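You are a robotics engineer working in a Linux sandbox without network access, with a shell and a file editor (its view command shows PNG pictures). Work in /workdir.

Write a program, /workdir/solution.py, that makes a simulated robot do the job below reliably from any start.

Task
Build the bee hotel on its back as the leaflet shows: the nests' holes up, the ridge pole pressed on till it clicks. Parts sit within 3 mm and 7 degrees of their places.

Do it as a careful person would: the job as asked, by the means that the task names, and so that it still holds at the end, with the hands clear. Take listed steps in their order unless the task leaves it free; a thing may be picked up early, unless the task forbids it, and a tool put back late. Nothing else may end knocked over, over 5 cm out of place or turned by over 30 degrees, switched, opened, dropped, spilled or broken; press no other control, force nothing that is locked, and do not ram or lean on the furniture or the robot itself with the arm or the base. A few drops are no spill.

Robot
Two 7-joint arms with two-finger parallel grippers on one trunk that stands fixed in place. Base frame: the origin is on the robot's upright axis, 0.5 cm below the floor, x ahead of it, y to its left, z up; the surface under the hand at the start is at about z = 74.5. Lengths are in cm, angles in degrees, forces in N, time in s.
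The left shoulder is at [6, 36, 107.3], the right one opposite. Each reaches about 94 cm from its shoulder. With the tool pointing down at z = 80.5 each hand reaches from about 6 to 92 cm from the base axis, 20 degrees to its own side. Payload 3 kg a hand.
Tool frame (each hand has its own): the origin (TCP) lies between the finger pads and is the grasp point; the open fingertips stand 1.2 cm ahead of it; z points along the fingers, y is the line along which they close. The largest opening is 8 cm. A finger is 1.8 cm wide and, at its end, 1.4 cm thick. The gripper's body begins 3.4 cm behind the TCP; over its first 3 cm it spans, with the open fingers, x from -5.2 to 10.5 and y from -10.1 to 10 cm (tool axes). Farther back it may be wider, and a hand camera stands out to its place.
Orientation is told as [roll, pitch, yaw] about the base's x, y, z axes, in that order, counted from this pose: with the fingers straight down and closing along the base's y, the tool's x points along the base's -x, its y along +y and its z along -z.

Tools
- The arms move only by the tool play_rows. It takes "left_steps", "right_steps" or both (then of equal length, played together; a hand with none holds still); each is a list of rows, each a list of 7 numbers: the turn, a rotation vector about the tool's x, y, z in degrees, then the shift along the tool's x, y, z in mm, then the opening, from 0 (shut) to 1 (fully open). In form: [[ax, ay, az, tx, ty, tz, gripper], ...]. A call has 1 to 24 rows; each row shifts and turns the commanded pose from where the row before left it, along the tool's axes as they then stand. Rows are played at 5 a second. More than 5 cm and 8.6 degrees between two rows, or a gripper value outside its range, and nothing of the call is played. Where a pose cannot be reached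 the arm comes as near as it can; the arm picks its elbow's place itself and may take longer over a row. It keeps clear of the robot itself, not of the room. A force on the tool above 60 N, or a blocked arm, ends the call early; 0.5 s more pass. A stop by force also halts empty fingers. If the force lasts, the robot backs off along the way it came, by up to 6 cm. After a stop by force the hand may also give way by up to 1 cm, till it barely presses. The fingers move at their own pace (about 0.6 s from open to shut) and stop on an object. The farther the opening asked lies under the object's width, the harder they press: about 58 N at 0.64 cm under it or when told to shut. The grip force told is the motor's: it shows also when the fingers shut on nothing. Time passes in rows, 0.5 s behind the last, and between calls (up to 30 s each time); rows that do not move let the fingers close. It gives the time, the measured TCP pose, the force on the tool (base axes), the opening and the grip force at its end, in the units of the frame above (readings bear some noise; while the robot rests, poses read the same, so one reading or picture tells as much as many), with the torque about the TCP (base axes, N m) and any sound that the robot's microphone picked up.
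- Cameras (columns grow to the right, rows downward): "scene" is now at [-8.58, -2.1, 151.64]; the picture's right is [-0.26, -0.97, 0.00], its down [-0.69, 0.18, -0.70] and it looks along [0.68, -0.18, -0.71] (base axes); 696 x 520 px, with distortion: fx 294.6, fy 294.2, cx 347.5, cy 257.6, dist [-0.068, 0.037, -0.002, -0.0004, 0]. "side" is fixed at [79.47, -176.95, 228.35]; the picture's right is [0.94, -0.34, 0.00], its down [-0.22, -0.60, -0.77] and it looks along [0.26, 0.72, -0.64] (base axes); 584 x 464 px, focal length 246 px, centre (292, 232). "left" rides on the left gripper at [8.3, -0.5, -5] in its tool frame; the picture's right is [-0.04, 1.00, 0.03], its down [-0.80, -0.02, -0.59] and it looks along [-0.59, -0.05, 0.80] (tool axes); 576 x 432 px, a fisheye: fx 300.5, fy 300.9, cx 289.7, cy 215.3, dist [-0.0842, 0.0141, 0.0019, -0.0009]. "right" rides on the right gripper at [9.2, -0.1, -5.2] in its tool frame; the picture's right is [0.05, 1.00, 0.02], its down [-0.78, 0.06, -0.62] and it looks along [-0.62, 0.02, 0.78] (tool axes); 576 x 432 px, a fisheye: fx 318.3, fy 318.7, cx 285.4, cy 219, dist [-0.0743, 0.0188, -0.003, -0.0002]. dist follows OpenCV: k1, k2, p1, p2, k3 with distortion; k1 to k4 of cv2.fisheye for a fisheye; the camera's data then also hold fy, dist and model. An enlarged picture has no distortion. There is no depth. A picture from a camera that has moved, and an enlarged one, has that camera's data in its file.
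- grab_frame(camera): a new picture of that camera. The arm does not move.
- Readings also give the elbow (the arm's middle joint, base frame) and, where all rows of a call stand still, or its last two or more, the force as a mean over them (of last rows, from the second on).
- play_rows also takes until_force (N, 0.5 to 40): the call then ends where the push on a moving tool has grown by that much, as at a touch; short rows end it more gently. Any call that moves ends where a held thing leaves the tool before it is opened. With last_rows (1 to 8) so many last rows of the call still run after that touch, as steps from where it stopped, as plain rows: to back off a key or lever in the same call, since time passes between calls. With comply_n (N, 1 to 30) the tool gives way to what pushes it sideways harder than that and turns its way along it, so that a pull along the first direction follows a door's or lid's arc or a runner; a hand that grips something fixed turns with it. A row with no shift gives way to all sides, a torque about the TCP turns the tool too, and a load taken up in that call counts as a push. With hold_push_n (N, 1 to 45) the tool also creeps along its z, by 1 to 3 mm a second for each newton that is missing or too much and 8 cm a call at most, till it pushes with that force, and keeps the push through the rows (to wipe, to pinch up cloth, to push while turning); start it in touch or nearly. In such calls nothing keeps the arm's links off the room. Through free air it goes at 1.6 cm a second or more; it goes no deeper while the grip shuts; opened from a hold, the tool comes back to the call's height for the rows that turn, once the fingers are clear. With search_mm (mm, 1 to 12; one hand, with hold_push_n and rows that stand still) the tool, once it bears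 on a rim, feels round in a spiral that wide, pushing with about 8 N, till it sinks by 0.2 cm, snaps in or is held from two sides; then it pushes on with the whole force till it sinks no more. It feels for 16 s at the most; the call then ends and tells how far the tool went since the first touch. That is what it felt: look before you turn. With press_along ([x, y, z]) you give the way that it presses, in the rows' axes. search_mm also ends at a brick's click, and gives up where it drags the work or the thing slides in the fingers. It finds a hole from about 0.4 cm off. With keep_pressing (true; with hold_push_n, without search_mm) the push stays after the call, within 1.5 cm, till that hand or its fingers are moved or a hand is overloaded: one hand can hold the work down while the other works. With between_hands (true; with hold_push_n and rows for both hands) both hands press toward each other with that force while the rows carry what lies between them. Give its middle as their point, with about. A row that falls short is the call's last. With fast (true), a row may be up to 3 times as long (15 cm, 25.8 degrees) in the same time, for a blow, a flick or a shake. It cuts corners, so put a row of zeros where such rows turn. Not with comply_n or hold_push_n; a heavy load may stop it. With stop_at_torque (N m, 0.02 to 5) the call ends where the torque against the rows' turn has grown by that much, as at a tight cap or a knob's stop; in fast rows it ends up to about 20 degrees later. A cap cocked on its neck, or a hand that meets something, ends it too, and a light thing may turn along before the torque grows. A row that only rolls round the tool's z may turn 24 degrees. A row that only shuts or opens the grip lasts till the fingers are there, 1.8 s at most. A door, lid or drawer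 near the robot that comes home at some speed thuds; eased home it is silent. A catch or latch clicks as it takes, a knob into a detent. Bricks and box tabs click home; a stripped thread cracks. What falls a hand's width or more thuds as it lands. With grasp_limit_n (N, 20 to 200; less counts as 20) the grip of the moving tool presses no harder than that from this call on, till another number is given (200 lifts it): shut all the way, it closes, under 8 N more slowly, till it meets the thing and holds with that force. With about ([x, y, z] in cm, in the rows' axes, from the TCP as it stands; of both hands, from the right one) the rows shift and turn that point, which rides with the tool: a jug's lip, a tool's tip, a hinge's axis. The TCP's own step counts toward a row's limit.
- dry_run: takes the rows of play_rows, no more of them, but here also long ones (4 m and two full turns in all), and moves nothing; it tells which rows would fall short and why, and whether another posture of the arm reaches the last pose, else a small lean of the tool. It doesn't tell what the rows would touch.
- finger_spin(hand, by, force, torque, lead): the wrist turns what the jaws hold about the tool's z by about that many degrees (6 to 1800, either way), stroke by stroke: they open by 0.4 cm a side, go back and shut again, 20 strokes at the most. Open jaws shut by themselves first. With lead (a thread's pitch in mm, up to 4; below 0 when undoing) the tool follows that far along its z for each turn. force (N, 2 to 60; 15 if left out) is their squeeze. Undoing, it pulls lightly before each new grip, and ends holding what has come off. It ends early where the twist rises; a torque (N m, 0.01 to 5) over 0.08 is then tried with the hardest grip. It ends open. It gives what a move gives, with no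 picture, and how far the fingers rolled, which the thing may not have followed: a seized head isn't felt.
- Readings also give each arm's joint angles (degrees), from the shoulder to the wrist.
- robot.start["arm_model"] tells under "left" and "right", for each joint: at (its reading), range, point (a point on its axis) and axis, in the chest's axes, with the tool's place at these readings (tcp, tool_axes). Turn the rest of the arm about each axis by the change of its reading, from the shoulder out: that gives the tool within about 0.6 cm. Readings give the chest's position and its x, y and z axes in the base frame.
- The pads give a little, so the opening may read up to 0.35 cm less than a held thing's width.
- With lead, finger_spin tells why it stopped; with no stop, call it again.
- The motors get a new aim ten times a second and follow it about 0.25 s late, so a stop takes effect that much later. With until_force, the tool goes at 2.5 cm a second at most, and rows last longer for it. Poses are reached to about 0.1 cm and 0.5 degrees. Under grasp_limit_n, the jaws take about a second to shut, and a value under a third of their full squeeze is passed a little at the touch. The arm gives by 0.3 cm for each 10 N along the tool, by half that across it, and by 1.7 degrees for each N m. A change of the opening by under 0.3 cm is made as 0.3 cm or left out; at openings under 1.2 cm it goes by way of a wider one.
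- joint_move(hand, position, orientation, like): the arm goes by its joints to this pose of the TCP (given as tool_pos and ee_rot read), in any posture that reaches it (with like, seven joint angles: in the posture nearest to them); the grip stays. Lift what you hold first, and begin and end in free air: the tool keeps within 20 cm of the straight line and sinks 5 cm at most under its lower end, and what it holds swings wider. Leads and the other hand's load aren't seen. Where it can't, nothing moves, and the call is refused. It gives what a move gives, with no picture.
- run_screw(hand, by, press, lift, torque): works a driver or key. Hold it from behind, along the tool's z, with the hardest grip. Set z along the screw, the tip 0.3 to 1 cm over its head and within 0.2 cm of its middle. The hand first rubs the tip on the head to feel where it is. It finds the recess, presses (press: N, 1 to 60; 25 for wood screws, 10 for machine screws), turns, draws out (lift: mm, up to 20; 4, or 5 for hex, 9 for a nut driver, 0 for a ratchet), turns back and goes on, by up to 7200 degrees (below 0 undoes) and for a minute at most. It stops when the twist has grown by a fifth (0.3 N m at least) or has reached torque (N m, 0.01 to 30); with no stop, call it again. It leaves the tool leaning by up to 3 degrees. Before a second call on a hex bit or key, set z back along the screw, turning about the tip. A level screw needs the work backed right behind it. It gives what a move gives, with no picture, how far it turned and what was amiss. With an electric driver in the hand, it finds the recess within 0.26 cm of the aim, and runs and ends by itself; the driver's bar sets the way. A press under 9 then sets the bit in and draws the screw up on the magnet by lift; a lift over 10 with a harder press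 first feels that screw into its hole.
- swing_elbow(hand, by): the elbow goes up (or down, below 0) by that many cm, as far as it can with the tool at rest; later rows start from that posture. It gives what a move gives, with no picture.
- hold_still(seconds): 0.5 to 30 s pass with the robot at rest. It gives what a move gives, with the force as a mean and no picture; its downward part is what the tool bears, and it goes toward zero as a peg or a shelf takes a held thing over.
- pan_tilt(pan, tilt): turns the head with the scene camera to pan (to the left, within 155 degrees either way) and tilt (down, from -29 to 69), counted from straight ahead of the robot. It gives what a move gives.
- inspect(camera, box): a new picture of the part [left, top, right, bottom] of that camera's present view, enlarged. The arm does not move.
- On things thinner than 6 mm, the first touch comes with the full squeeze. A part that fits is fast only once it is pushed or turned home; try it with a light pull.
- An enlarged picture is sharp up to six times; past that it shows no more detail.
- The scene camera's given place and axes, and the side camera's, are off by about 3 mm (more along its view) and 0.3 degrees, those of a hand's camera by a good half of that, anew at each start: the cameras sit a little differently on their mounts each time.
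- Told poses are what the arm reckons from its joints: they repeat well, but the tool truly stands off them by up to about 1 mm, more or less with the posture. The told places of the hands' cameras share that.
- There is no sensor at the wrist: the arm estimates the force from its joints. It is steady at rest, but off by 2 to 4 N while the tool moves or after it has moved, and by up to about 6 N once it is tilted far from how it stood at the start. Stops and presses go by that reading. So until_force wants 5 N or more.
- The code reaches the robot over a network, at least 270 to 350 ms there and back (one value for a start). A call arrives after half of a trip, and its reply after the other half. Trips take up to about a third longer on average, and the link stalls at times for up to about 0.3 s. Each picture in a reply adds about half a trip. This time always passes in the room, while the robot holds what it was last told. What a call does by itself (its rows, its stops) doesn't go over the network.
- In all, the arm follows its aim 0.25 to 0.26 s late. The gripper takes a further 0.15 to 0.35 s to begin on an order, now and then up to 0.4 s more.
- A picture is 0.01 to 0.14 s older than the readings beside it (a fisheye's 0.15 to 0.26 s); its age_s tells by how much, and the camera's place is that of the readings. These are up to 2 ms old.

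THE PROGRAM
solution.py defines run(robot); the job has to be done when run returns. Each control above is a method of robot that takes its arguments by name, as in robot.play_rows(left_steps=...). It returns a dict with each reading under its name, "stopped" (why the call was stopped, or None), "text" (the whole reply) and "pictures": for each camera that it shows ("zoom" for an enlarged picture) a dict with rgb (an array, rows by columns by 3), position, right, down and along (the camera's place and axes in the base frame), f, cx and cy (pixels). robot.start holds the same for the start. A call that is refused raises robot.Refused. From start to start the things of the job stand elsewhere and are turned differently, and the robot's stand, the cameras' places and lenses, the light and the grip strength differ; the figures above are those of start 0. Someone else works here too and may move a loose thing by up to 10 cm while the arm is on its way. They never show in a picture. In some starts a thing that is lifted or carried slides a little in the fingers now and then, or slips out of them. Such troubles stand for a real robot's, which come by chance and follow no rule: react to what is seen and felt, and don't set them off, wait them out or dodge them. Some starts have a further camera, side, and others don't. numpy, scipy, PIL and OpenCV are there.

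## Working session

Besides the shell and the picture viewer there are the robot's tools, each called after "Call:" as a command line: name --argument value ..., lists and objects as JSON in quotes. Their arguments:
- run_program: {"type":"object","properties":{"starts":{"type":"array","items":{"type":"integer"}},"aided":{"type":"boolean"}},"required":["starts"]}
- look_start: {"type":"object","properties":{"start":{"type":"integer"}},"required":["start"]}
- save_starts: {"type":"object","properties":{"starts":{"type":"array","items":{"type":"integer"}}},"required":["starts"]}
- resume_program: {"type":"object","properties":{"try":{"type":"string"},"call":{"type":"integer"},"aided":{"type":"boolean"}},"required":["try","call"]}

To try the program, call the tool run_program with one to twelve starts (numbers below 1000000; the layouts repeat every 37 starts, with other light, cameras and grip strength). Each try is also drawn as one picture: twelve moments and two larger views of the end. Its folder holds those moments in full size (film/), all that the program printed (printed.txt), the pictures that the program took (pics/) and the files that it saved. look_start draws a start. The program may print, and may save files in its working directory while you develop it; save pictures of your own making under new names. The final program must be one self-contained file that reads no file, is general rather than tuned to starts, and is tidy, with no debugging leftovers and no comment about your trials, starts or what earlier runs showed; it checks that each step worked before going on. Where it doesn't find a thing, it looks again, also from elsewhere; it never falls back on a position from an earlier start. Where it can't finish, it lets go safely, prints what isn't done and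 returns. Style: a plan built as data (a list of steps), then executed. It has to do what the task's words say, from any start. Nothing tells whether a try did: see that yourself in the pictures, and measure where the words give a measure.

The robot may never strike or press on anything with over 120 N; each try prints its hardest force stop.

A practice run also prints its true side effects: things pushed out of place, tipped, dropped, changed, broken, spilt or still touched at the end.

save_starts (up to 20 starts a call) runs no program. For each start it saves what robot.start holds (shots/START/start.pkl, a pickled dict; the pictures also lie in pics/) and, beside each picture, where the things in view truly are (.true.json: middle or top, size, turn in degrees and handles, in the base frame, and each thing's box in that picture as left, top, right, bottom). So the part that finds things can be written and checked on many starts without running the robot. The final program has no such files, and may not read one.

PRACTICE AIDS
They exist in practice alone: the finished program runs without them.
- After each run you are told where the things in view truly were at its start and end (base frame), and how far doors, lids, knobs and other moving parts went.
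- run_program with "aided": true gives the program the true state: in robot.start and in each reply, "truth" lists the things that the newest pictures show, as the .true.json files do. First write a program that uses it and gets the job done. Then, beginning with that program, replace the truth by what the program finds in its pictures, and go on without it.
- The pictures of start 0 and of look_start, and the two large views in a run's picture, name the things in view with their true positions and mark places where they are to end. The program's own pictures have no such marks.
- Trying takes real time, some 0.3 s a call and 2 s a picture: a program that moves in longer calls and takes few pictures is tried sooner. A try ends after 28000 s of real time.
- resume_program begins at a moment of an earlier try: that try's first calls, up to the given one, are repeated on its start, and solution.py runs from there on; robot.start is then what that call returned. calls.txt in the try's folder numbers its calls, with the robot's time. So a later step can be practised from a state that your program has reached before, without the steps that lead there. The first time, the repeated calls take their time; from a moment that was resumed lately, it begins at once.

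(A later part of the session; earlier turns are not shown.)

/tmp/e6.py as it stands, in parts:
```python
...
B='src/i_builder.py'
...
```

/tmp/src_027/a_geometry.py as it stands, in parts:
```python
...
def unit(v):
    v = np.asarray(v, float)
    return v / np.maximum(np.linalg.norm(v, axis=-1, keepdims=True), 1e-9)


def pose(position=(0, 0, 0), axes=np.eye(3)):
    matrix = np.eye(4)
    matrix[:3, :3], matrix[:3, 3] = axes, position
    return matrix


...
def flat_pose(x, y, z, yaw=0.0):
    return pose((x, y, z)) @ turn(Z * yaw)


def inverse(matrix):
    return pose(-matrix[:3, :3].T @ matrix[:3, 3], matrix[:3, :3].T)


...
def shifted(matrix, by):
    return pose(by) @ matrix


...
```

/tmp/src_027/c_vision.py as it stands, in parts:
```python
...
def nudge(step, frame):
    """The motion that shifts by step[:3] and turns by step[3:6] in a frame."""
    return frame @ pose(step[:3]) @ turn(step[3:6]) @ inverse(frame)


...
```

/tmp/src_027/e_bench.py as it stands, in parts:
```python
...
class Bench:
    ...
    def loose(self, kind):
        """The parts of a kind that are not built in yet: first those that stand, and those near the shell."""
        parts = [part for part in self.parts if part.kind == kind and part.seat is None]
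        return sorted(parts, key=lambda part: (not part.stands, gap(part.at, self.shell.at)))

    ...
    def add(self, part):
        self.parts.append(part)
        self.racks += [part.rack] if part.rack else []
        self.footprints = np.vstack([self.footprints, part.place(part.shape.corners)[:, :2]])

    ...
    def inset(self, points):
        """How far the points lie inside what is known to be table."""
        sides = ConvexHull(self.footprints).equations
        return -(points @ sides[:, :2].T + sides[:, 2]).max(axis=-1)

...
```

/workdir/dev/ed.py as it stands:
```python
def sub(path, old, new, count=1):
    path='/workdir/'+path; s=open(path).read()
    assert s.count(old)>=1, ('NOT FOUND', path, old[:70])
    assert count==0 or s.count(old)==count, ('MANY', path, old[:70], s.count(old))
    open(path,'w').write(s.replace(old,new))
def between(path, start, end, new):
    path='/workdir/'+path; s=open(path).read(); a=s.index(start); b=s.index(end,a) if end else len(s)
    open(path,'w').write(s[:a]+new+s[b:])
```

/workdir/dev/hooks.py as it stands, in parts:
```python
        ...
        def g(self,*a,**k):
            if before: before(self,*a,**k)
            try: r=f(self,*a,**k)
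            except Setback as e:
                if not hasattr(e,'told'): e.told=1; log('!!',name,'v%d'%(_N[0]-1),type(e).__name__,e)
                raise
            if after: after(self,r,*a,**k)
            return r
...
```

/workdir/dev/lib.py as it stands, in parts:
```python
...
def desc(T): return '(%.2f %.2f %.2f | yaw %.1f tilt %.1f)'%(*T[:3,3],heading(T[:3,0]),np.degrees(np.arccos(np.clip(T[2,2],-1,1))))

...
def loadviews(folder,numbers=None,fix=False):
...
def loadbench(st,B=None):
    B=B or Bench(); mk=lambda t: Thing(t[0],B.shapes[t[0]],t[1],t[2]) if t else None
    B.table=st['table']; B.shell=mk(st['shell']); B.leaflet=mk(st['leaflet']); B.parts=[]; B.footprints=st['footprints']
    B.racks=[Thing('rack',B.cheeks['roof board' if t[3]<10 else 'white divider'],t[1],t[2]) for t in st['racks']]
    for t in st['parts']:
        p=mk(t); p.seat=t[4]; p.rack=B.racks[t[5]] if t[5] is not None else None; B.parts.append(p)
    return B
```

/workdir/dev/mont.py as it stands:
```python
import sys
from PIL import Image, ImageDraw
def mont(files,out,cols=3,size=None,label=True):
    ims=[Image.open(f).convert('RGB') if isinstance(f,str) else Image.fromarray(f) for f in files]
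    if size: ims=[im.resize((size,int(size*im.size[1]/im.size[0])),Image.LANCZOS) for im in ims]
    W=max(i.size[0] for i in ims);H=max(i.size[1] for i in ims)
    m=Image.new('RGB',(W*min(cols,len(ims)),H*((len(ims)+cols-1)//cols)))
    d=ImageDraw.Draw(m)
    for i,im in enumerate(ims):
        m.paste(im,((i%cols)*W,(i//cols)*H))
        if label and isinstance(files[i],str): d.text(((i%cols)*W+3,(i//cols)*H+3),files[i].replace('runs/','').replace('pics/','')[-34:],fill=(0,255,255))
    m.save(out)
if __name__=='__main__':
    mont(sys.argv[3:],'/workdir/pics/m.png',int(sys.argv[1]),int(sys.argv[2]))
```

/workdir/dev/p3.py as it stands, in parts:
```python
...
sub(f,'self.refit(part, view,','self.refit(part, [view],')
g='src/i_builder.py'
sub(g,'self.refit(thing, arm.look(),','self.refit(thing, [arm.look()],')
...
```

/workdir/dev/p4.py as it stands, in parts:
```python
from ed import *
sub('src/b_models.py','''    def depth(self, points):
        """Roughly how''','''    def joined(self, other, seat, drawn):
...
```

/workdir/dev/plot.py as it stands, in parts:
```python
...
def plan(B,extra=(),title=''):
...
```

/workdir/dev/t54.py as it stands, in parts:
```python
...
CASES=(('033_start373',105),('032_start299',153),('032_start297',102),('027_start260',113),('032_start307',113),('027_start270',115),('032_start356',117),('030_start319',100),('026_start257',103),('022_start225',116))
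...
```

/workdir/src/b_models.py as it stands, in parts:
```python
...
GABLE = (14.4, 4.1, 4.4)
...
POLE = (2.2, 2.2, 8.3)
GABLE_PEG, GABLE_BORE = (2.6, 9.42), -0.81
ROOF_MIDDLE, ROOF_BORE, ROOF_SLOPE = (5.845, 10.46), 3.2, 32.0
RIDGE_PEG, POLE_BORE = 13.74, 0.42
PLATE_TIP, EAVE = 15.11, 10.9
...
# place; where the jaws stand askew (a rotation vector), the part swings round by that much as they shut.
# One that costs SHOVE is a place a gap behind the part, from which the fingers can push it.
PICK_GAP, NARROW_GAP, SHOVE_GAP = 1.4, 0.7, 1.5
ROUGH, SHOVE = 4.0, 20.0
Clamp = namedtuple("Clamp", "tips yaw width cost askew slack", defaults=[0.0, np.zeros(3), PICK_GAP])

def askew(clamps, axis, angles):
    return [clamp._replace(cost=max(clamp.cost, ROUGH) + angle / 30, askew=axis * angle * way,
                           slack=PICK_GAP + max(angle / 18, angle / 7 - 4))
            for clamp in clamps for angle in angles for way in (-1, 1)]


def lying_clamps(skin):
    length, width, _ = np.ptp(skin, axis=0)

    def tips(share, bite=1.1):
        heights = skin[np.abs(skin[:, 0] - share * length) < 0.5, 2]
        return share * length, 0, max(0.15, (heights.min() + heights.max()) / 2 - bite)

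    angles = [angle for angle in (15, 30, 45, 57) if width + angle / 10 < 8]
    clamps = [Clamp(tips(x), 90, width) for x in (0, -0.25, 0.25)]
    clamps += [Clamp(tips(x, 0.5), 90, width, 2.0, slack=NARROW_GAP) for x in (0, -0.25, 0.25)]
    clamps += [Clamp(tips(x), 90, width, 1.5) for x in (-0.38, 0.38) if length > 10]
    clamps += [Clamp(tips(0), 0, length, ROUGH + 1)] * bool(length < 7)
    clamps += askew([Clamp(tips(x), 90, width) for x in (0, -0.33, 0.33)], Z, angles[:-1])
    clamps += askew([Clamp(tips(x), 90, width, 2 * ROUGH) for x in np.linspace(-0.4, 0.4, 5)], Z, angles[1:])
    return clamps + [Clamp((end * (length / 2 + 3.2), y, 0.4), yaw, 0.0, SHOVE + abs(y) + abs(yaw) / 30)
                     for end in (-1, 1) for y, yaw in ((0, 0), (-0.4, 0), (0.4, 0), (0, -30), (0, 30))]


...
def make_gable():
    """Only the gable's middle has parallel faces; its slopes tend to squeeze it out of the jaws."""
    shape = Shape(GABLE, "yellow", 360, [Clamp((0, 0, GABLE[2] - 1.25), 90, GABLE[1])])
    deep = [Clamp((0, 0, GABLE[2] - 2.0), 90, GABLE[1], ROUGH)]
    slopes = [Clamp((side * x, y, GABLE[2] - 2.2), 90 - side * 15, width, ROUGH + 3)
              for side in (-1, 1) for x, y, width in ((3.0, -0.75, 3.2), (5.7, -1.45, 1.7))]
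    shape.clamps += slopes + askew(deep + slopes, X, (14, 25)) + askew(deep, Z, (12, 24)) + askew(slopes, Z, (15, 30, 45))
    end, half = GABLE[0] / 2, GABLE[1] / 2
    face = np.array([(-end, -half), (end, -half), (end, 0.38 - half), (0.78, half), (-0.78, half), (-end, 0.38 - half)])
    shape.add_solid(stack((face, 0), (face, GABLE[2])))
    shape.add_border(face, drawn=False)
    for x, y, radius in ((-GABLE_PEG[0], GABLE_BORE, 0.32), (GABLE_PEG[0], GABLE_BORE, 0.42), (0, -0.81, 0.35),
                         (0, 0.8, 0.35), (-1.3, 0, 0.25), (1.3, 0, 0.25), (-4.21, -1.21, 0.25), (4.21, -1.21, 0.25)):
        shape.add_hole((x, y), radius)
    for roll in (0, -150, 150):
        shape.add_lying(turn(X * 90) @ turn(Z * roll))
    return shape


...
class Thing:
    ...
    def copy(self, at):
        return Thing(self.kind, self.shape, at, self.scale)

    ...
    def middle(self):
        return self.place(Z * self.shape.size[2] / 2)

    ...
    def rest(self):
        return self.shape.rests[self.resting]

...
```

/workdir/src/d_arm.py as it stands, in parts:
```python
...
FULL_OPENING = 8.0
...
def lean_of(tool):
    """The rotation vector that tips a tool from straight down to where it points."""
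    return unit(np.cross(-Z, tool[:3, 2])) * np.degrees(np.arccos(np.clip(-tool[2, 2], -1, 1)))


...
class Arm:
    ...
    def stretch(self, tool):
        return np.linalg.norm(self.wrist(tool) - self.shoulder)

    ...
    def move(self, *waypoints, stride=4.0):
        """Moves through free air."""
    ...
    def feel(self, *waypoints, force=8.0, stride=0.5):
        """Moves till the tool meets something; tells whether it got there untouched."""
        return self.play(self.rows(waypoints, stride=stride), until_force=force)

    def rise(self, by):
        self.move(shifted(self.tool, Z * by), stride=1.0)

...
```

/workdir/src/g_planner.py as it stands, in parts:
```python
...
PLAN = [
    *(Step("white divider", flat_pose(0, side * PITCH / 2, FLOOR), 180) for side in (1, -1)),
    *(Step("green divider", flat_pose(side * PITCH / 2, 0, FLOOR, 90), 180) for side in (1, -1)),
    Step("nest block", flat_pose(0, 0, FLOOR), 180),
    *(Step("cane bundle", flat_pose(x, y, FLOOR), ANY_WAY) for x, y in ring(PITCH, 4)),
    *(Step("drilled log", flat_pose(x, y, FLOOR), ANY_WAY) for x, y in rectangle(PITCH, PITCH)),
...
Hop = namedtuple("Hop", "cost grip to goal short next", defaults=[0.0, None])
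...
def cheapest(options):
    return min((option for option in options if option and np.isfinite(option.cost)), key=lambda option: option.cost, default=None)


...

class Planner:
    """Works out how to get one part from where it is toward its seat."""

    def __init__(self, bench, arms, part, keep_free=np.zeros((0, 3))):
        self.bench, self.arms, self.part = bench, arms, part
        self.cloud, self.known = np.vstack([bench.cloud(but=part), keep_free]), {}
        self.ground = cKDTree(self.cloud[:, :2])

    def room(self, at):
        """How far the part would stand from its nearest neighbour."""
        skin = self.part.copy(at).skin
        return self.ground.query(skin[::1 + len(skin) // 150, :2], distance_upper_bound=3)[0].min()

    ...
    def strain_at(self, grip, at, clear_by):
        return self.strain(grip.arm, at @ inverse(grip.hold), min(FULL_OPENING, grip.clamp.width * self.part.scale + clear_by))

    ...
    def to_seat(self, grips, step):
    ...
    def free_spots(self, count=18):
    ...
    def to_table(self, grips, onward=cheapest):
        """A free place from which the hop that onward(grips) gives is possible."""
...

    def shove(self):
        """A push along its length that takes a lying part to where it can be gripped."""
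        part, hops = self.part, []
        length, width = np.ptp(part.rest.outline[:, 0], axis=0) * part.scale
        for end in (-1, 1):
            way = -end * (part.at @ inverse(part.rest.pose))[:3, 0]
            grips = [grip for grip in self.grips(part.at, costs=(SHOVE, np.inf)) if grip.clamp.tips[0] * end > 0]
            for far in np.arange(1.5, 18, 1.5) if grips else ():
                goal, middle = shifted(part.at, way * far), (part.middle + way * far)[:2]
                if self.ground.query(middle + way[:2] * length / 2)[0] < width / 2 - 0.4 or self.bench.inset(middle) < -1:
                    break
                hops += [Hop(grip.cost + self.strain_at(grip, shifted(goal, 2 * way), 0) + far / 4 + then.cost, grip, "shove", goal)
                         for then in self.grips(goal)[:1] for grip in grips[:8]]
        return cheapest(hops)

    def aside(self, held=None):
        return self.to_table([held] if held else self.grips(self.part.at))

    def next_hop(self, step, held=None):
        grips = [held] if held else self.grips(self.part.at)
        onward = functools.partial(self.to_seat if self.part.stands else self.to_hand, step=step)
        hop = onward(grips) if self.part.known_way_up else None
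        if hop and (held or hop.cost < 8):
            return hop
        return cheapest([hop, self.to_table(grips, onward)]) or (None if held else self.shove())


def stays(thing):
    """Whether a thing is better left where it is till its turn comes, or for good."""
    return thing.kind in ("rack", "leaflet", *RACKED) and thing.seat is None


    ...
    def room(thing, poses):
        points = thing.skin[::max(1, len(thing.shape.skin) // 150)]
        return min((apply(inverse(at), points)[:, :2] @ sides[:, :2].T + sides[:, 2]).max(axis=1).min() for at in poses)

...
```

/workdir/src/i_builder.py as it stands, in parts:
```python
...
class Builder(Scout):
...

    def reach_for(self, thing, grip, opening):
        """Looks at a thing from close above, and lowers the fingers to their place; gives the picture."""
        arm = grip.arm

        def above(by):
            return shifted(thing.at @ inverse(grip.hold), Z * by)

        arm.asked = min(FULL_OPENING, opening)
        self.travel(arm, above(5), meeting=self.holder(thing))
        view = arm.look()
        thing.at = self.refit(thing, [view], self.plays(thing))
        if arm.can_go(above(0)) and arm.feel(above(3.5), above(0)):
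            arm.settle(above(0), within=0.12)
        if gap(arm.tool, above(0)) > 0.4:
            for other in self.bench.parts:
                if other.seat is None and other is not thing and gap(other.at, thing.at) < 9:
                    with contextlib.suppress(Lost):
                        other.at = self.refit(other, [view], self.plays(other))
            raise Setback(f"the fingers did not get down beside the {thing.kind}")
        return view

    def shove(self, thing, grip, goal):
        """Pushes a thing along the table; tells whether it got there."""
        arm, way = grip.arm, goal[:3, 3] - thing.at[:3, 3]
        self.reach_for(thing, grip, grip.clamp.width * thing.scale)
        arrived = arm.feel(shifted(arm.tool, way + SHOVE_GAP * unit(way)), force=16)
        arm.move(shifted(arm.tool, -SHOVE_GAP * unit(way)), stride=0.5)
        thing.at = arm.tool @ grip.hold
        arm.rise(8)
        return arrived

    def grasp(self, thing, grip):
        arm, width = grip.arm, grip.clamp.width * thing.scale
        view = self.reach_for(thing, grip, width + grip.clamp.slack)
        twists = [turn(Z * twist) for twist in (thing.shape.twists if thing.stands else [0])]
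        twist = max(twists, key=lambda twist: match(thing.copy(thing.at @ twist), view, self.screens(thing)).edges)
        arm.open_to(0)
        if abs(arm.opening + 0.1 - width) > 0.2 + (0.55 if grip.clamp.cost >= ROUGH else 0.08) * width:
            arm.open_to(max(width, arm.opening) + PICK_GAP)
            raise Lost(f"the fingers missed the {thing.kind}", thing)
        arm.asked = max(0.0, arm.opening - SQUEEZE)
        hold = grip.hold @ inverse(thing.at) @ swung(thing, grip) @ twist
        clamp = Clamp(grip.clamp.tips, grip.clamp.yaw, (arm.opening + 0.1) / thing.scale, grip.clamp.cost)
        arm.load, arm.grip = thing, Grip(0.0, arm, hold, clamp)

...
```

```bash
cd /workdir && cp -r src /tmp/src_033 && grep -n "def nudge" -A5 src/a_geometry.py && cd dev && python - <<'EOF'
from ed import *
between('src/g_planner.py','    def shove(self):','    def aside(self, held=None):','''    def pushed(self, end, spin):
        """The poses that the part passes as it is pushed from one end: along its length, or round by this much at a time."""
        part, level = self.part, self.part.at @ inverse(self.part.rest.pose)
        length, width = np.ptp(part.rest.outline[:, 0], axis=0) * part.scale
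        way = -end * level[:3, 0] + GABLE_DRIFT * part.stands * level[:3, 1]
        step = nudge(np.r_[1.5 * way * (not spin), Z * spin], pose(part.middle + GABLE_PIVOT * way))
        for _ in range(4 if spin else 11):
            part = part.copy(step @ part.at)
            ahead = self.ground.query((part.middle + way * length / 2)[:2])[0] - width / 2 + 0.8
            if (self.room(part.at) if part.stands else ahead) < 0.4 or self.bench.inset(part.middle[:2]) < -1:
                return
            yield part.at

    def shove(self):
        """A push that takes the part to where it can be gripped well."""
        hops, pushes = [], self.grips(self.part.at, costs=(SHOVE, np.inf))
        for end, spin in itertools.product((-1, 1), (0, -12, 12) if self.part.stands else [0]):
            grips = [grip for grip in pushes if grip.clamp.tips[0] * end > 0][:8]
            for count, goal in enumerate(self.pushed(end, spin) if grips else ()):
                for then, grip in itertools.product(self.grips(goal, costs=(0, CHANCY))[:1], grips):
                    tool = shifted(self.part.at @ inverse(grip.hold), stroke(self.part, grip, goal))
                    strain = self.strain(grip.arm, tool, grip.clamp.width + grip.clamp.slack)
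                    hops.append(Hop(grip.cost + strain + count / 3 + then.cost, grip, "shove", goal))
        return cheapest(hops)

''')
sub('src/g_planner.py','''        return cheapest([hop, self.to_table(grips, onward)]) or (None if held else self.shove())
''','''        hop = cheapest([hop, self.to_table(grips, onward)])
        return hop if held or hop and hop.grip.clamp.cost < CHANCY else self.shove() or hop
''')
sub('src/g_planner.py','''class Planner:
''','''def stroke(thing, grip, goal):
    """How far the hand has to shift to push a thing to this pose."""
    way = ((goal - thing.at) @ inverse(grip.hold))[:3, 3]
    return way + SHOVE_GAP * unit(way)


class Planner:
''')
sub('src/b_models.py','''ROUGH, SHOVE = 4.0, 20.0
''','''ROUGH, CHANCY, SHOVE = 4.0, 12.0, 20.0
''')
sub('src/b_models.py','''# One that costs SHOVE is a place a gap behind the part, from which the fingers can push it.
''','''# A CHANCY one may not hold.  One that costs SHOVE is a place a gap off the part, from which the fingers can push it.
''')
sub('src/b_models.py','''GABLE_PEG, GABLE_BORE = (2.6, 9.42), -0.81
''','''GABLE_PEG, GABLE_BORE = (2.6, 9.42), -0.81
GABLE_DRIFT, GABLE_PIVOT = 0.16, 1.3    # pushed by a tip, it goes this much aslant, or turns this far past its middle
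''')
sub('src/b_models.py','''yaw, 0.0, SHOVE + abs(y) + abs(yaw) / 30)''','''yaw, 0.0, SHOVE + abs(y) + abs(yaw) / 30, slack=0.0)''')
between('src/b_models.py','    deep = [Clamp((0, 0, GABLE[2] - 2.0)','    end, half = GABLE[0] / 2','''    deep = [Clamp((x, 0, GABLE[2] - 2.0), 90, GABLE[1], ROUGH + 2 * abs(x)) for x in (0, -1.1, 1.1)]
    slopes = [Clamp((side * x, y, GABLE[2] - 2.2), 90 - side * 15, width, CHANCY)
              for x, y, width in ((5.7, -1.45, 1.7), (3.0, -0.75, 3.2)) for side in (-1, 1)]
    forks = [clamp._replace(width=2.3, cost=SHOVE) for clamp in slopes[:2]]
    shape.clamps += deep[1:] + slopes + forks + askew(deep[:1] + slopes + forks, X, (14, 25))
    shape.clamps += askew(deep, Z, (12, 24)) + askew(slopes, Z, (15, 30, 45)) + askew(forks, Z, [30])
''')
between('src/i_builder.py','    def shove(self, thing, grip, goal):','        twists = [turn','''    def shove(self, thing, grip, goal):
        """Pushes a thing along the table; tells whether it got there."""
        arm, way = grip.arm, stroke(thing, grip, goal)
        self.reach_for(thing, grip)
        arrived = arm.feel(shifted(arm.tool, way), force=16)
        arm.move(shifted(arm.tool, -SHOVE_GAP * unit(way)), stride=0.5)
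        thing.at = shifted(goal, (arm.tool - goal @ inverse(grip.hold))[:3, 3])
        arm.rise(8)
        return arrived

    def grasp(self, thing, grip):
        arm, width = grip.arm, grip.clamp.width * thing.scale
        view = self.reach_for(thing, grip)
''')
sub('src/i_builder.py','def reach_for(self, thing, grip, opening):','def reach_for(self, thing, grip):')
sub('src/i_builder.py','arm.asked = min(FULL_OPENING, opening)','arm.asked = min(FULL_OPENING, grip.clamp.width * thing.scale + grip.clamp.slack)')
EOF
grep -n "def aside" -B3 -A2 ../src/g_planner.py; grep -n "twists = \[turn" -B3 ../src/i_builder.py
cat > t55.py <<'EOF'
from lib import *
from t54 import CASES
from plot import plan
ims=[]
for run,n in CASES:
    vs,arms=loadviews('/workdir/runs/'+run,[n]); B=loadbench(vs[0].d['state']); arms=list(arms.values())
    p=B.loose('gable block')[0]; print(run,int(run[-3:])%37,desc(p.at)); at0=p.at; ex=[]
    for k in range(4):
        t=time.time(); h=Planner(B,arms,p).next_hop(PLAN[13])
        if not h: print('   none'); break
        T=p.at@inverse(h.grip.hold)
        print('  ',h.to,'%.1f'%h.cost,np.array(h.grip.clamp.tips),h.grip.clamp.askew,'lean %.0f str %.1f'%(np.linalg.norm(lean_of(T)),h.grip.arm.stretch(T)),desc(h.goal),'%.0fs'%(time.time()-t))
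        if h.to=='seat': break
        p.at=h.goal; ex.append(p.skin)
    p.at=at0; ims.append(plan(B,ex,run))
mont(ims[0:8:2],'/workdir/pics/m.png',2,640)
EOF
python t55.py
```

```text
grep: ../src/g_planner.py: No such file or directory
grep: ../src/i_builder.py: No such file or directory
Traceback (most recent call last):
  File "/workdir/t55.py", line 1, in <module>
    from lib import *
ModuleNotFoundError: No module named 'lib'
```

```bash
cd /workdir; mv t55.py dev/t55.py; diff -rq src /tmp/src_033; grep -n "def nudge" -A4 src/*.py; cd /workdir/dev; python - <<'EOF'
from ed import *
between('src/g_planner.py','    def shove(self):','    def aside(self, held=None):','''    def pushed(self, end, spin):
        """The poses that the part passes as it is pushed from one end: along its length, or round by this much at a time."""
        part, level = self.part, self.part.at @ inverse(self.part.rest.pose)
        length, width = np.ptp(part.rest.outline[:, 0], axis=0) * part.scale
        way = -end * level[:3, 0] + GABLE_DRIFT * part.stands * level[:3, 1]
        step = nudge(np.r_[1.5 * way * (not spin), Z * spin], pose(part.middle + GABLE_PIVOT * way))
        for _ in range(4 if spin else 11):
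            part = part.copy(step @ part.at)
            ahead = self.ground.query((part.middle + way * length / 2)[:2])[0] - width / 2 + 0.8
            if (self.room(part.at) if part.stands else ahead) < 0.4 or self.bench.inset(part.middle[:2]) < -1:
                return
            yield part.at

    def shove(self):
        """A push that takes the part to where it can be gripped well."""
        hops, pushes = [], self.grips(self.part.at, costs=(SHOVE, np.inf))
        for end, spin in itertools.product((-1, 1), (0, -12, 12) if self.part.stands else [0]):
            grips = [grip for grip in pushes if grip.clamp.tips[0] * end > 0][:8]
            for count, goal in enumerate(self.pushed(end, spin) if grips else ()):
                for then, grip in itertools.product(self.grips(goal, costs=(0, CHANCY))[:1], grips):
                    tool = shifted(self.part.at @ inverse(grip.hold), stroke(self.part, grip, goal))
                    strain = self.strain(grip.arm, tool, grip.clamp.width + grip.clamp.slack)
                    hops.append(Hop(grip.cost + strain + count / 3 + then.cost, grip, "shove", goal))
        return cheapest(hops)

''')
sub('src/g_planner.py','''        return cheapest([hop, self.to_table(grips, onward)]) or (None if held else self.shove())
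''','''        hop = cheapest([hop, self.to_table(grips, onward)])
        return hop if held or hop and hop.grip.clamp.cost < CHANCY else self.shove() or hop
''')
sub('src/g_planner.py','''class Planner:
''','''def stroke(thing, grip, goal):
    """How far the hand has to shift to push a thing to this pose."""
    way = ((goal - thing.at) @ inverse(grip.hold))[:3, 3]
    return way + SHOVE_GAP * unit(way)


class Planner:
''')
sub('src/b_models.py','''ROUGH, SHOVE = 4.0, 20.0
''','''ROUGH, CHANCY, SHOVE = 4.0, 12.0, 20.0
''')
sub('src/b_models.py','''# One that costs SHOVE is a place a gap behind the part, from which the fingers can push it.
''','''# A CHANCY one may not hold.  One that costs SHOVE is a place a gap off the part, from which the fingers can push it.
''')
sub('src/b_models.py','''GABLE_PEG, GABLE_BORE = (2.6, 9.42), -0.81
''','''GABLE_PEG, GABLE_BORE = (2.6, 9.42), -0.81
GABLE_DRIFT, GABLE_PIVOT = 0.16, 1.3    # pushed by a tip, it goes this much aslant, or turns this far past its middle
''')
sub('src/b_models.py','''yaw, 0.0, SHOVE + abs(y) + abs(yaw) / 30)''','''yaw, 0.0, SHOVE + abs(y) + abs(yaw) / 30, slack=0.0)''')
between('src/b_models.py','    deep = [Clamp((0, 0, GABLE[2] - 2.0)','    end, half = GABLE[0] / 2','''    deep = [Clamp((x, 0, GABLE[2] - 2.0), 90, GABLE[1], ROUGH + 2 * abs(x)) for x in (0, -1.1, 1.1)]
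    slopes = [Clamp((side * x, y, GABLE[2] - 2.2), 90 - side * 15, width, CHANCY)
              for x, y, width in ((5.7, -1.45, 1.7), (3.0, -0.75, 3.2)) for side in (-1, 1)]
    forks = [clamp._replace(width=2.3, cost=SHOVE) for clamp in slopes[:2]]
    shape.clamps += deep[1:] + slopes + forks + askew(deep[:1] + slopes + forks, X, (14, 25))
    shape.clamps += askew(deep, Z, (12, 24)) + askew(slopes, Z, (15, 30, 45)) + askew(forks, Z, [30])
''')
between('src/i_builder.py','    def shove(self, thing, grip, goal):','        twists = [turn','''    def shove(self, thing, grip, goal):
        """Pushes a thing along the table; tells whether it got there."""
        arm, way = grip.arm, stroke(thing, grip, goal)
        self.reach_for(thing, grip)
        arrived = arm.feel(shifted(arm.tool, way), force=16)
        arm.move(shifted(arm.tool, -SHOVE_GAP * unit(way)), stride=0.5)
        thing.at = shifted(goal, (arm.tool - goal @ inverse(grip.hold))[:3, 3])
        arm.rise(8)
        return arrived

    def grasp(self, thing, grip):
        arm, width = grip.arm, grip.clamp.width * thing.scale
        view = self.reach_for(thing, grip)
''')
sub('src/i_builder.py','def reach_for(self, thing, grip, opening):','def reach_for(self, thing, grip):')
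sub('src/i_builder.py','arm.asked = min(FULL_OPENING, opening)','arm.asked = min(FULL_OPENING, grip.clamp.width * thing.scale + grip.clamp.slack)')
EOF
grep -n "def aside" -B3 -A2 ../src/g_planner.py; grep -n "twists = \[turn" -B3 ../src/i_builder.py; python t55.py
```

```text
src/c_vision.py:139:def nudge(step, frame):
src/c_vision.py-140-    """The motion that shifts by step[:3] and turns by step[3:6] in a frame."""
src/c_vision.py-141-    return frame @ pose(step[:3]) @ turn(step[3:6]) @ inverse(frame)
src/c_vision.py-142-
src/c_vision.py-143-
184-                    hops.append(Hop(grip.cost + strain + count / 3 + then.cost, grip, "shove", goal))
185-        return cheapest(hops)
186-
187:    def aside(self, held=None):
188-        return self.to_table([held] if held else self.grips(self.part.at))
189-
46-    def grasp(self, thing, grip):
47-        arm, width = grip.arm, grip.clamp.width * thing.scale
48-        view = self.reach_for(thing, grip)
49:        twists = [turn(Z * twist) for twist in (thing.shape.twists if thing.stands else [0])]
033_start373 3 (78.25 34.12 74.48 | yaw 107.3 tilt 0.0)
   table 19.6 [-1.1  0.   2.4] [ 0.  0. 24.] lean 18 str 69.1 (56.00 -28.00 74.40 | yaw -40.0 tilt 0.0) 2s
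   seat 4.3 [0.   0.   3.15] [0. 0. 0.] lean 0 str 42.5 (0.00 10.23 1.40 | yaw 0.0 tilt 0.0) 3s
032_start299 3 (78.23 34.12 74.47 | yaw 107.3 tilt 0.0)
   table 19.6 [-1.1  0.   2.4] [ 0.  0. 24.] lean 18 str 69.1 (56.00 -28.00 74.54 | yaw -40.0 tilt 0.0) 3s
   seat 4.3 [0.   0.   3.15] [0. 0. 0.] lean 0 str 42.5 (0.00 10.23 1.40 | yaw 0.0 tilt 0.0) 2s
032_start297 1 (76.74 22.25 74.08 | yaw 178.2 tilt 0.0)
   shove 23.9 [ 5.7  -1.45  2.2 ] [-14.  -0.  -0.] lean 14 str 59.2 (76.75 21.70 74.08 | yaw -157.8 tilt 0.0) 9s
   shove 21.5 [ 5.7  -1.45  2.2 ] [14.  0.  0.] lean 14 str 56.3 (76.84 21.44 74.08 | yaw -145.8 tilt 0.0) 6s
   shove 22.0 [ 5.7  -1.45  2.2 ] [0. 0. 0.] lean 0 str 59.3 (76.75 21.70 74.08 | yaw -157.8 tilt 0.0) 3s
   shove 21.5 [ 5.7  -1.45  2.2 ] [14.  0.  0.] lean 14 str 56.3 (76.84 21.44 74.08 | yaw -145.8 tilt 0.0) 4s
027_start260 1 (77.04 22.30 74.22 | yaw 178.7 tilt 0.0)
   shove 23.9 [ 5.7  -1.45  2.2 ] [-14.  -0.  -0.] lean 14 str 59.5 (77.06 21.75 74.22 | yaw -157.3 tilt 0.0) 5s
   shove 22.0 [ 5.7  -1.45  2.2 ] [25.  0.  0.] lean 25 str 55.3 (77.15 21.49 74.22 | yaw -145.3 tilt 0.0) 4s
   shove 22.0 [ 5.7  -1.45  2.2 ] [0. 0. 0.] lean 0 str 59.6 (77.06 21.75 74.22 | yaw -157.3 tilt 0.0) 3s
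   shove 22.0 [ 5.7  -1.45  2.2 ] [25.  0.  0.] lean 25 str 55.3 (77.15 21.49 74.22 | yaw -145.3 tilt 0.0) 5s
032_start307 11 (89.61 10.36 73.27 | yaw -122.0 tilt 0.0)
   table 28.3 [ 5.7  -1.45  2.2 ] [14.  0.  0.] lean 25 str 70.9 (62.00 -34.00 73.33 | yaw 180.0 tilt 0.0) 1s
   seat 4.4 [0.   0.   3.15] [0. 0. 0.] lean 0 str 48.1 (0.00 10.23 1.40 | yaw 0.0 tilt 0.0) 1s
027_start270 11 (89.98 10.49 73.32 | yaw -122.0 tilt 0.0)
   shove 39.5 [ 5.7  -1.45  2.2 ] [ -0.  -0. -30.] lean 24 str 71.5 (89.53 11.46 73.32 | yaw -170.0 tilt 0.0) 1s
   table 26.4 [ 5.7  -1.45  2.2 ] [0. 0. 0.] lean 24 str 66.9 (62.00 -34.00 73.40 | yaw 160.0 tilt 0.0) 1s
   seat 4.4 [0.   0.   3.15] [0. 0. 0.] lean 0 str 48.1 (0.00 10.23 1.40 | yaw 0.0 tilt 0.0) 3s
032_start356 23 (91.96 12.95 74.61 | yaw -116.3 tilt 0.0)
   table 25.8 [ 5.7  -1.45  2.2 ] [25.  0.  0.] lean 25 str 71.5 (58.00 -32.00 74.56 | yaw -160.0 tilt 0.0) 2s
   seat 4.7 [0.   0.   3.15] [0. 0. 0.] lean 0 str 44.1 (0.00 10.23 1.40 | yaw 0.0 tilt 0.0) 3s
030_start319 23 (92.50 13.28 74.64 | yaw -116.3 tilt 0.0)
   table 27.0 [ 5.7  -1.45  2.2 ] [25.  0.  0.] lean 30 str 71.2 (58.00 -28.00 74.62 | yaw -140.0 tilt 0.0) 2s
   seat 4.7 [0.   0.   3.15] [0. 0. 0.] lean 0 str 44.5 (0.00 10.23 1.40 | yaw 0.0 tilt 0.0) 2s
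026_start257 35 (87.93 7.75 74.02 | yaw 3.1 tilt 0.0)
   table 23.4 [-1.1  0.   2.4] [ -0.  -0. -12.] lean 33 str 69.4 (80.00 -12.00 74.00 | yaw -20.0 tilt 0.0) 2s
   seat 4.9 [0.   0.   3.15] [0. 0. 0.] lean 0 str 69.5 (0.00 10.23 1.40 | yaw 0.0 tilt 0.0) 2s
022_start225 3 (78.71 34.26 74.42 | yaw 107.7 tilt 0.0)
   table 23.2 [-1.1  0.   2.4] [ 0.  0. 24.] lean 18 str 69.6 (64.00 -26.00 74.53 | yaw -60.0 tilt 0.0) 3s
   seat 4.9 [0.   0.   3.15] [0. 0. 0.] lean 0 str 50.6 (0.00 10.23 1.40 | yaw 0.0 tilt 0.0) 3s
```

```bash
cd /workdir/dev; python - <<'EOF'
from ed import *
between('src/g_planner.py','    def next_hop(self, step, held=None):','def stays(thing):','''    def next_hop(self, step, held=None):
        onward = functools.partial(self.to_seat if self.part.stands else self.to_hand, step=step)

        def best_by(grips):
            hop = onward(grips) if self.part.known_way_up else None
            return hop if hop and (held or hop.cost < 8) else cheapest([hop, self.to_table(grips, onward)])

        if held:
            return best_by([held])
        return best_by(self.grips(self.part.at, costs=(0, CHANCY))) or self.shove() or best_by(self.grips(self.part.at))


''')
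EOF
cat > t56.py <<'EOF'
from lib import *
from t54 import CASES
for run,n in CASES[2:8]:
    vs,arms=loadviews('/workdir/runs/'+run,[n]); B=loadbench(vs[0].d['state']); arms=list(arms.values())
    p=B.loose('gable block')[0]; print(run,int(run[-3:])%37,desc(p.at)); P=Planner(B,arms,p)
    pushes=P.grips(p.at,costs=(SHOVE,np.inf))
    for end,spin in itertools.product((-1,1),(0,-12,12)):
        gs=[g for g in pushes if g.clamp.tips[0]*end>0]
        if not gs: continue
        out=[]
        for goal in P.pushed(end,spin):
            th=P.grips(goal,costs=(0,CHANCY))
            ok=[k for k,g in enumerate(gs) if np.isfinite(P.strain(g.arm,shifted(p.at@inverse(g.hold),stroke(p,g,goal)),g.clamp.width+g.clamp.slack))]
            out.append('%s/%s'%('%.0f'%th[0].cost if th else '-',ok[0] if ok else '-'))
        print('  ',end,spin,len(gs),*out)
EOF
python t56.py
```

```text
032_start297 1 (76.74 22.25 74.08 | yaw 178.2 tilt 0.0)
   1 0 20 11/15 -/- -/- -/- -/- 8/-
   1 -12 20 -/1 -/15
   1 12 20 4/0 2/0 1/6
027_start260 1 (77.04 22.30 74.22 | yaw 178.7 tilt 0.0)
   1 0 20 12/15 -/- -/- -/- -/-
   1 -12 20 -/1 -/15
   1 12 20 5/0 2/0 1/8
032_start307 11 (89.61 10.36 73.27 | yaw -122.0 tilt 0.0)
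   1 0 6 -/4 -/4 -/-
   1 -12 6 -/3 -/- -/-
   1 12 6 -/- -/- -/- -/-
027_start270 11 (89.98 10.49 73.32 | yaw -122.0 tilt 0.0)
   1 0 7 -/4 -/- -/-
   1 -12 7 -/3 -/- -/- 12/3
   1 12 7 -/- -/- -/- -/-
032_start356 23 (91.96 12.95 74.61 | yaw -116.3 tilt 0.0)
   1 0 5 -/- -/- -/-
   1 -12 5 -/0 -/0 -/0 -/0
   1 12 5 -/- -/- -/- -/-
030_start319 23 (92.50 13.28 74.64 | yaw -116.3 tilt 0.0)
   1 0 4 -/- -/- -/-
   1 -12 4 -/0 -/0 -/0 -/0
   1 12 4 -/- -/- -/- -/-
```

```bash
cd /workdir/dev; python - <<'EOF'
from ed import *
between('src/b_models.py','    deep = [Clamp((x, 0, GABLE[2] - 2.0)','    end, half = GABLE[0] / 2','''    deep = [Clamp((0, 0, GABLE[2] - 2.0), 90, GABLE[1], ROUGH)]
    brims = [Clamp((x, 0, GABLE[2] - 1.05), 90, GABLE[1], ROUGH + 2.5) for x in (-1.1, 1.1)]
    slopes = [Clamp((side * x, y, GABLE[2] - 2.2), 90 - side * 15, width, CHANCY)
              for x, y, width in ((5.7, -1.45, 1.7), (3.0, -0.75, 3.2)) for side in (-1, 1)]
    forks = [clamp._replace(tips=np.add(clamp.tips, Z * 0.4), cost=SHOVE) for clamp in slopes[:2]]
    shape.clamps += brims + slopes + forks + askew(deep + slopes + forks, X, (14, 25))
    shape.clamps += askew(deep + brims, Z, (12, 24)) + askew(slopes, Z, (15, 30, 45)) + askew(forks, Z, [30])
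''')
EOF
python t56.py; python t55.py
```

```text
032_start297 1 (76.74 22.25 74.08 | yaw 178.2 tilt 0.0)
   1 0 23 -/5 -/- -/- -/- -/- 8/-
   1 -12 23 9/1 -/15
   1 12 23 4/0 2/0 1/3
027_start260 1 (77.04 22.30 74.22 | yaw 178.7 tilt 0.0)
   1 0 23 -/4 -/- -/- -/- -/-
   1 -12 23 10/1 -/15
   1 12 23 5/0 2/0 1/7
032_start307 11 (89.61 10.36 73.27 | yaw -122.0 tilt 0.0)
   1 0 7 -/3 -/4 -/-
   1 -12 7 -/4 -/- 12/-
   1 12 7 -/- -/- -/- -/-
027_start270 11 (89.98 10.49 73.32 | yaw -122.0 tilt 0.0)
   1 0 7 -/4 -/4 -/-
   1 -12 7 -/4 -/- 12/- 12/4
   1 12 7 -/- -/- -/- -/-
032_start356 23 (91.96 12.95 74.61 | yaw -116.3 tilt 0.0)
   1 0 7 -/2 -/- -/-
   1 -12 7 -/0 -/0 -/0 -/0
   1 12 7 -/- -/- -/- -/-
030_start319 23 (92.50 13.28 74.64 | yaw -116.3 tilt 0.0)
   1 0 5 -/- -/- -/-
   1 -12 5 -/0 -/0 -/0 -/0
   1 12 5 -/- -/- -/- -/-
033_start373 3 (78.25 34.12 74.48 | yaw 107.3 tilt 0.0)
   table 19.1 [-1.1   0.    3.35] [ 0.  0. 24.] lean 12 str 67.3 (56.00 -28.00 74.40 | yaw -40.0 tilt 0.0) 1s
   seat 4.3 [0.   0.   3.15] [0. 0. 0.] lean 0 str 42.5 (0.00 10.23 1.40 | yaw 0.0 tilt 0.0) 1s
032_start299 3 (78.23 34.12 74.47 | yaw 107.3 tilt 0.0)
   table 19.1 [-1.1   0.    3.35] [ 0.  0. 24.] lean 12 str 67.3 (56.00 -28.00 74.54 | yaw -40.0 tilt 0.0) 1s
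   seat 4.3 [0.   0.   3.15] [0. 0. 0.] lean 0 str 42.5 (0.00 10.23 1.40 | yaw 0.0 tilt 0.0) 1s
032_start297 1 (76.74 22.25 74.08 | yaw 178.2 tilt 0.0)
   table 23.5 [1.1  0.   3.35] [ 0.  0. 12.] lean 33 str 55.4 (62.00 -32.00 74.17 | yaw 120.0 tilt 0.0) 1s
   seat 4.7 [0.   0.   3.15] [0. 0. 0.] lean 0 str 48.0 (0.00 10.23 1.40 | yaw 0.0 tilt 0.0) 1s
027_start260 1 (77.04 22.30 74.22 | yaw 178.7 tilt 0.0)
   table 23.0 [1.1  0.   3.35] [ 0.  0. 12.] lean 41 str 55.0 (62.00 -32.00 74.15 | yaw 120.0 tilt 0.0) 1s
   seat 4.6 [0.   0.   3.15] [0. 0. 0.] lean 0 str 48.0 (0.00 10.23 1.40 | yaw 0.0 tilt 0.0) 0s
032_start307 11 (89.61 10.36 73.27 | yaw -122.0 tilt 0.0)
   table 28.3 [ 5.7  -1.45  2.2 ] [14.  0.  0.] lean 25 str 70.9 (62.00 -34.00 73.33 | yaw 180.0 tilt 0.0) 1s
   seat 4.4 [0.   0.   3.15] [0. 0. 0.] lean 0 str 48.1 (0.00 10.23 1.40 | yaw 0.0 tilt 0.0) 1s
027_start270 11 (89.98 10.49 73.32 | yaw -122.0 tilt 0.0)
   shove 38.8 [ 5.7  -1.45  2.6 ] [ -0.  -0. -30.] lean 24 str 71.4 (89.53 11.46 73.32 | yaw -170.0 tilt 0.0) 1s
   table 25.9 [1.1  0.   3.35] [ 0.  0. 12.] lean 41 str 70.6 (62.00 -34.00 73.40 | yaw 120.0 tilt 0.0) 0s
   seat 4.4 [0.   0.   3.15] [0. 0. 0.] lean 0 str 48.1 (0.00 10.23 1.40 | yaw 0.0 tilt 0.0) 0s
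032_start356 23 (91.96 12.95 74.61 | yaw -116.3 tilt 0.0)
   table 25.8 [ 5.7  -1.45  2.2 ] [25.  0.  0.] lean 25 str 71.5 (58.00 -32.00 74.56 | yaw -160.0 tilt 0.0) 1s
   seat 4.7 [0.   0.   3.15] [0. 0. 0.] lean 0 str 44.1 (0.00 10.23 1.40 | yaw 0.0 tilt 0.0) 0s
030_start319 23 (92.50 13.28 74.64 | yaw -116.3 tilt 0.0)
   table 27.0 [ 5.7  -1.45  2.2 ] [25.  0.  0.] lean 30 str 71.2 (58.00 -28.00 74.62 | yaw -140.0 tilt 0.0) 1s
   seat 4.7 [0.   0.   3.15] [0. 0. 0.] lean 0 str 44.5 (0.00 10.23 1.40 | yaw 0.0 tilt 0.0) 0s
026_start257 35 (87.93 7.75 74.02 | yaw 3.1 tilt 0.0)
   table 23.1 [-1.1   0.    3.35] [ -0.  -0. -12.] lean 33 str 69.1 (80.00 -12.00 74.00 | yaw -20.0 tilt 0.0) 1s
   seat 4.9 [0.   0.   3.15] [0. 0. 0.] lean 0 str 69.5 (0.00 10.23 1.40 | yaw 0.0 tilt 0.0) 0s
022_start225 3 (78.71 34.26 74.42 | yaw 107.7 tilt 0.0)
   table 22.4 [-1.1   0.    3.35] [ 0.  0. 24.] lean 18 str 69.5 (64.00 -26.00 74.53 | yaw -60.0 tilt 0.0) 1s
   seat 4.9 [0.   0.   3.15] [0. 0. 0.] lean 0 str 50.6 (0.00 10.23 1.40 | yaw 0.0 tilt 0.0) 1s
```

```bash
cd /workdir; cp -r src /tmp/src_gable_shove; cp /tmp/src_033/*.py src/; cd dev; python - <<'EOF'
from ed import *
between('src/b_models.py','    slopes = [Clamp((side * x, y, GABLE[2] - 2.2)','    end, half = GABLE[0] / 2','''    brims = [Clamp((x, 0, GABLE[2] - 1.05), 90, GABLE[1], ROUGH + 1 + 2 * abs(x)) for x in (0, -0.9, 0.9)]
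    slopes = [Clamp((side * x, y, GABLE[2] - 2.2), 90 - side * 15, width, 3 * ROUGH)
              for side in (-1, 1) for x, y, width in ((3.0, -0.75, 3.2), (5.7, -1.45, 1.7))]
    shape.clamps += brims + slopes + askew(deep + slopes, X, (14, 25))
    shape.clamps += askew(deep + brims, Z, (12, 24)) + askew(slopes, Z, (15, 30, 45))
''')
EOF
python t55.py | grep -v seat; cd ..; python dev/mkresume.py 033_start373 104 13 1
```

```text
033_start373 3 (78.25 34.12 74.48 | yaw 107.3 tilt 0.0)
   table 18.4 [0.   0.   3.35] [ 0.  0. 24.] lean 18 str 68.6 (56.00 -28.00 74.40 | yaw -40.0 tilt 0.0) 2s
032_start299 3 (78.23 34.12 74.47 | yaw 107.3 tilt 0.0)
   table 18.3 [0.   0.   3.35] [ 0.  0. 24.] lean 18 str 68.5 (56.00 -28.00 74.54 | yaw -40.0 tilt 0.0) 2s
032_start297 1 (76.74 22.25 74.08 | yaw 178.2 tilt 0.0)
   none
027_start260 1 (77.04 22.30 74.22 | yaw 178.7 tilt 0.0)
   table 23.9 [0.9  0.   3.35] [ 0.  0. 12.] lean 33 str 55.8 (62.00 -32.00 74.15 | yaw 120.0 tilt 0.0) 2s
032_start307 11 (89.61 10.36 73.27 | yaw -122.0 tilt 0.0)
   table 28.3 [ 5.7  -1.45  2.2 ] [14.  0.  0.] lean 25 str 70.9 (62.00 -34.00 73.33 | yaw 180.0 tilt 0.0) 1s
027_start270 11 (89.98 10.49 73.32 | yaw -122.0 tilt 0.0)
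   table 28.4 [ 5.7  -1.45  2.2 ] [14.  0.  0.] lean 31 str 70.9 (62.00 -34.00 73.40 | yaw 180.0 tilt 0.0) 1s
032_start356 23 (91.96 12.95 74.61 | yaw -116.3 tilt 0.0)
   table 25.8 [ 5.7  -1.45  2.2 ] [25.  0.  0.] lean 25 str 71.5 (58.00 -32.00 74.56 | yaw -160.0 tilt 0.0) 1s
030_start319 23 (92.50 13.28 74.64 | yaw -116.3 tilt 0.0)
   table 27.0 [ 5.7  -1.45  2.2 ] [25.  0.  0.] lean 30 str 71.2 (58.00 -28.00 74.62 | yaw -140.0 tilt 0.0) 1s
026_start257 35 (87.93 7.75 74.02 | yaw 3.1 tilt 0.0)
   table 23.6 [0.   0.   3.35] [ -0.  -0. -12.] lean 33 str 70.1 (80.00 -12.00 74.00 | yaw -20.0 tilt 0.0) 1s
022_start225 3 (78.71 34.26 74.42 | yaw 107.7 tilt 0.0)
   table 22.4 [0.   0.   3.35] [ 0.  0. 24.] lean 18 str 69.0 (64.00 -26.00 74.53 | yaw -60.0 tilt 0.0) 2s
2277 solution.py
call 409 928.5 s grab_frame
```

```bash
cd /workdir/dev; cat > t57.py <<'EOF'
from lib import *
vs,arms=loadviews('/workdir/runs/032_start297',[102]); B=loadbench(vs[0].d['state']); arms=list(arms.values())
p=B.loose('gable block')[0]; P=Planner(B,arms,p); gs=P.grips(p.at)
for g in gs[:10]: print('%.1f'%g.cost,g.arm.side,np.array(g.clamp.tips),g.clamp.askew,round(np.linalg.norm(lean_of(p.at@inverse(g.hold)))))
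for x,y in P.free_spots():
    s=''
    for yaw in range(0,360,20):
        at=flat_pose(x,y,B.table,yaw)
        a=P.room(at)>1.5 and any(np.isfinite(P.strain_at(g,at,PICK_GAP)) for g in gs[:8])
        b=P.room(at)>1.5 and P.to_seat(P.grips(at,costs=(0,ROUGH)),PLAN[13])
        s+='#' if a and b else 'a' if a else 'b' if b else '.'
    print(x,y,s)
EOF
python t57.py
```

```text
9.3 left [0.9  0.   3.35] [ 0.  0. 12.] 12
9.3 left [0.9  0.   3.35] [ 0.  0. 12.] 12
9.5 left [0.9  0.   3.35] [ 0.  0. 12.] 18
9.6 left [0.9  0.   3.35] [ 0.  0. 12.] 18
9.9 left [0.9  0.   3.35] [ 0.  0. 12.] 24
10.2 left [0.9  0.   3.35] [ 0.  0. 12.] 24
10.7 left [0.   0.   3.35] [ 0.  0. 12.] 24
11.1 left [0.   0.   3.35] [ 0.  0. 12.] 24
11.4 left [0.9  0.   3.35] [ 0.  0. 12.] 33
12.0 left [0.9  0.   3.35] [ 0.  0. 12.] 41
68.0 -34.0 b...bbbbbbbbbbbbbb
74.0 -34.0 b...bbbbbbbbbbbbbb
62.0 -32.0 b...bbbbbbbbbbbbbb
80.0 -30.0 b...bbbbbbbbbbbbbb
72.0 -40.0 b...bbbbbbbbbbbbbb
80.0 -36.0 b...bbbbbbbbbbbbbb
80.0 -24.0 bb...bbbbbbbbbbbbb
66.0 -40.0 b...bbbbbbbbbbbbbb
78.0 -42.0 b...bbbbbbbbbbbbbb
82.0 -18.0 bb...bbbbbbbbbbbbb
64.0 -26.0 ................b.
80.0 -4.0 ........aa........
74.0 -28.0 bb...bb.bbbbbb..bb
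78.0 -48.0 b...bbbbbbbbbbbbbb
72.0 -46.0 b...bbbbbbbbbbbbbb
74.0 -2.0 ..................
84.0 -12.0 ..................
84.0 -42.0 b...bbbbbbbbbbbbbb
```

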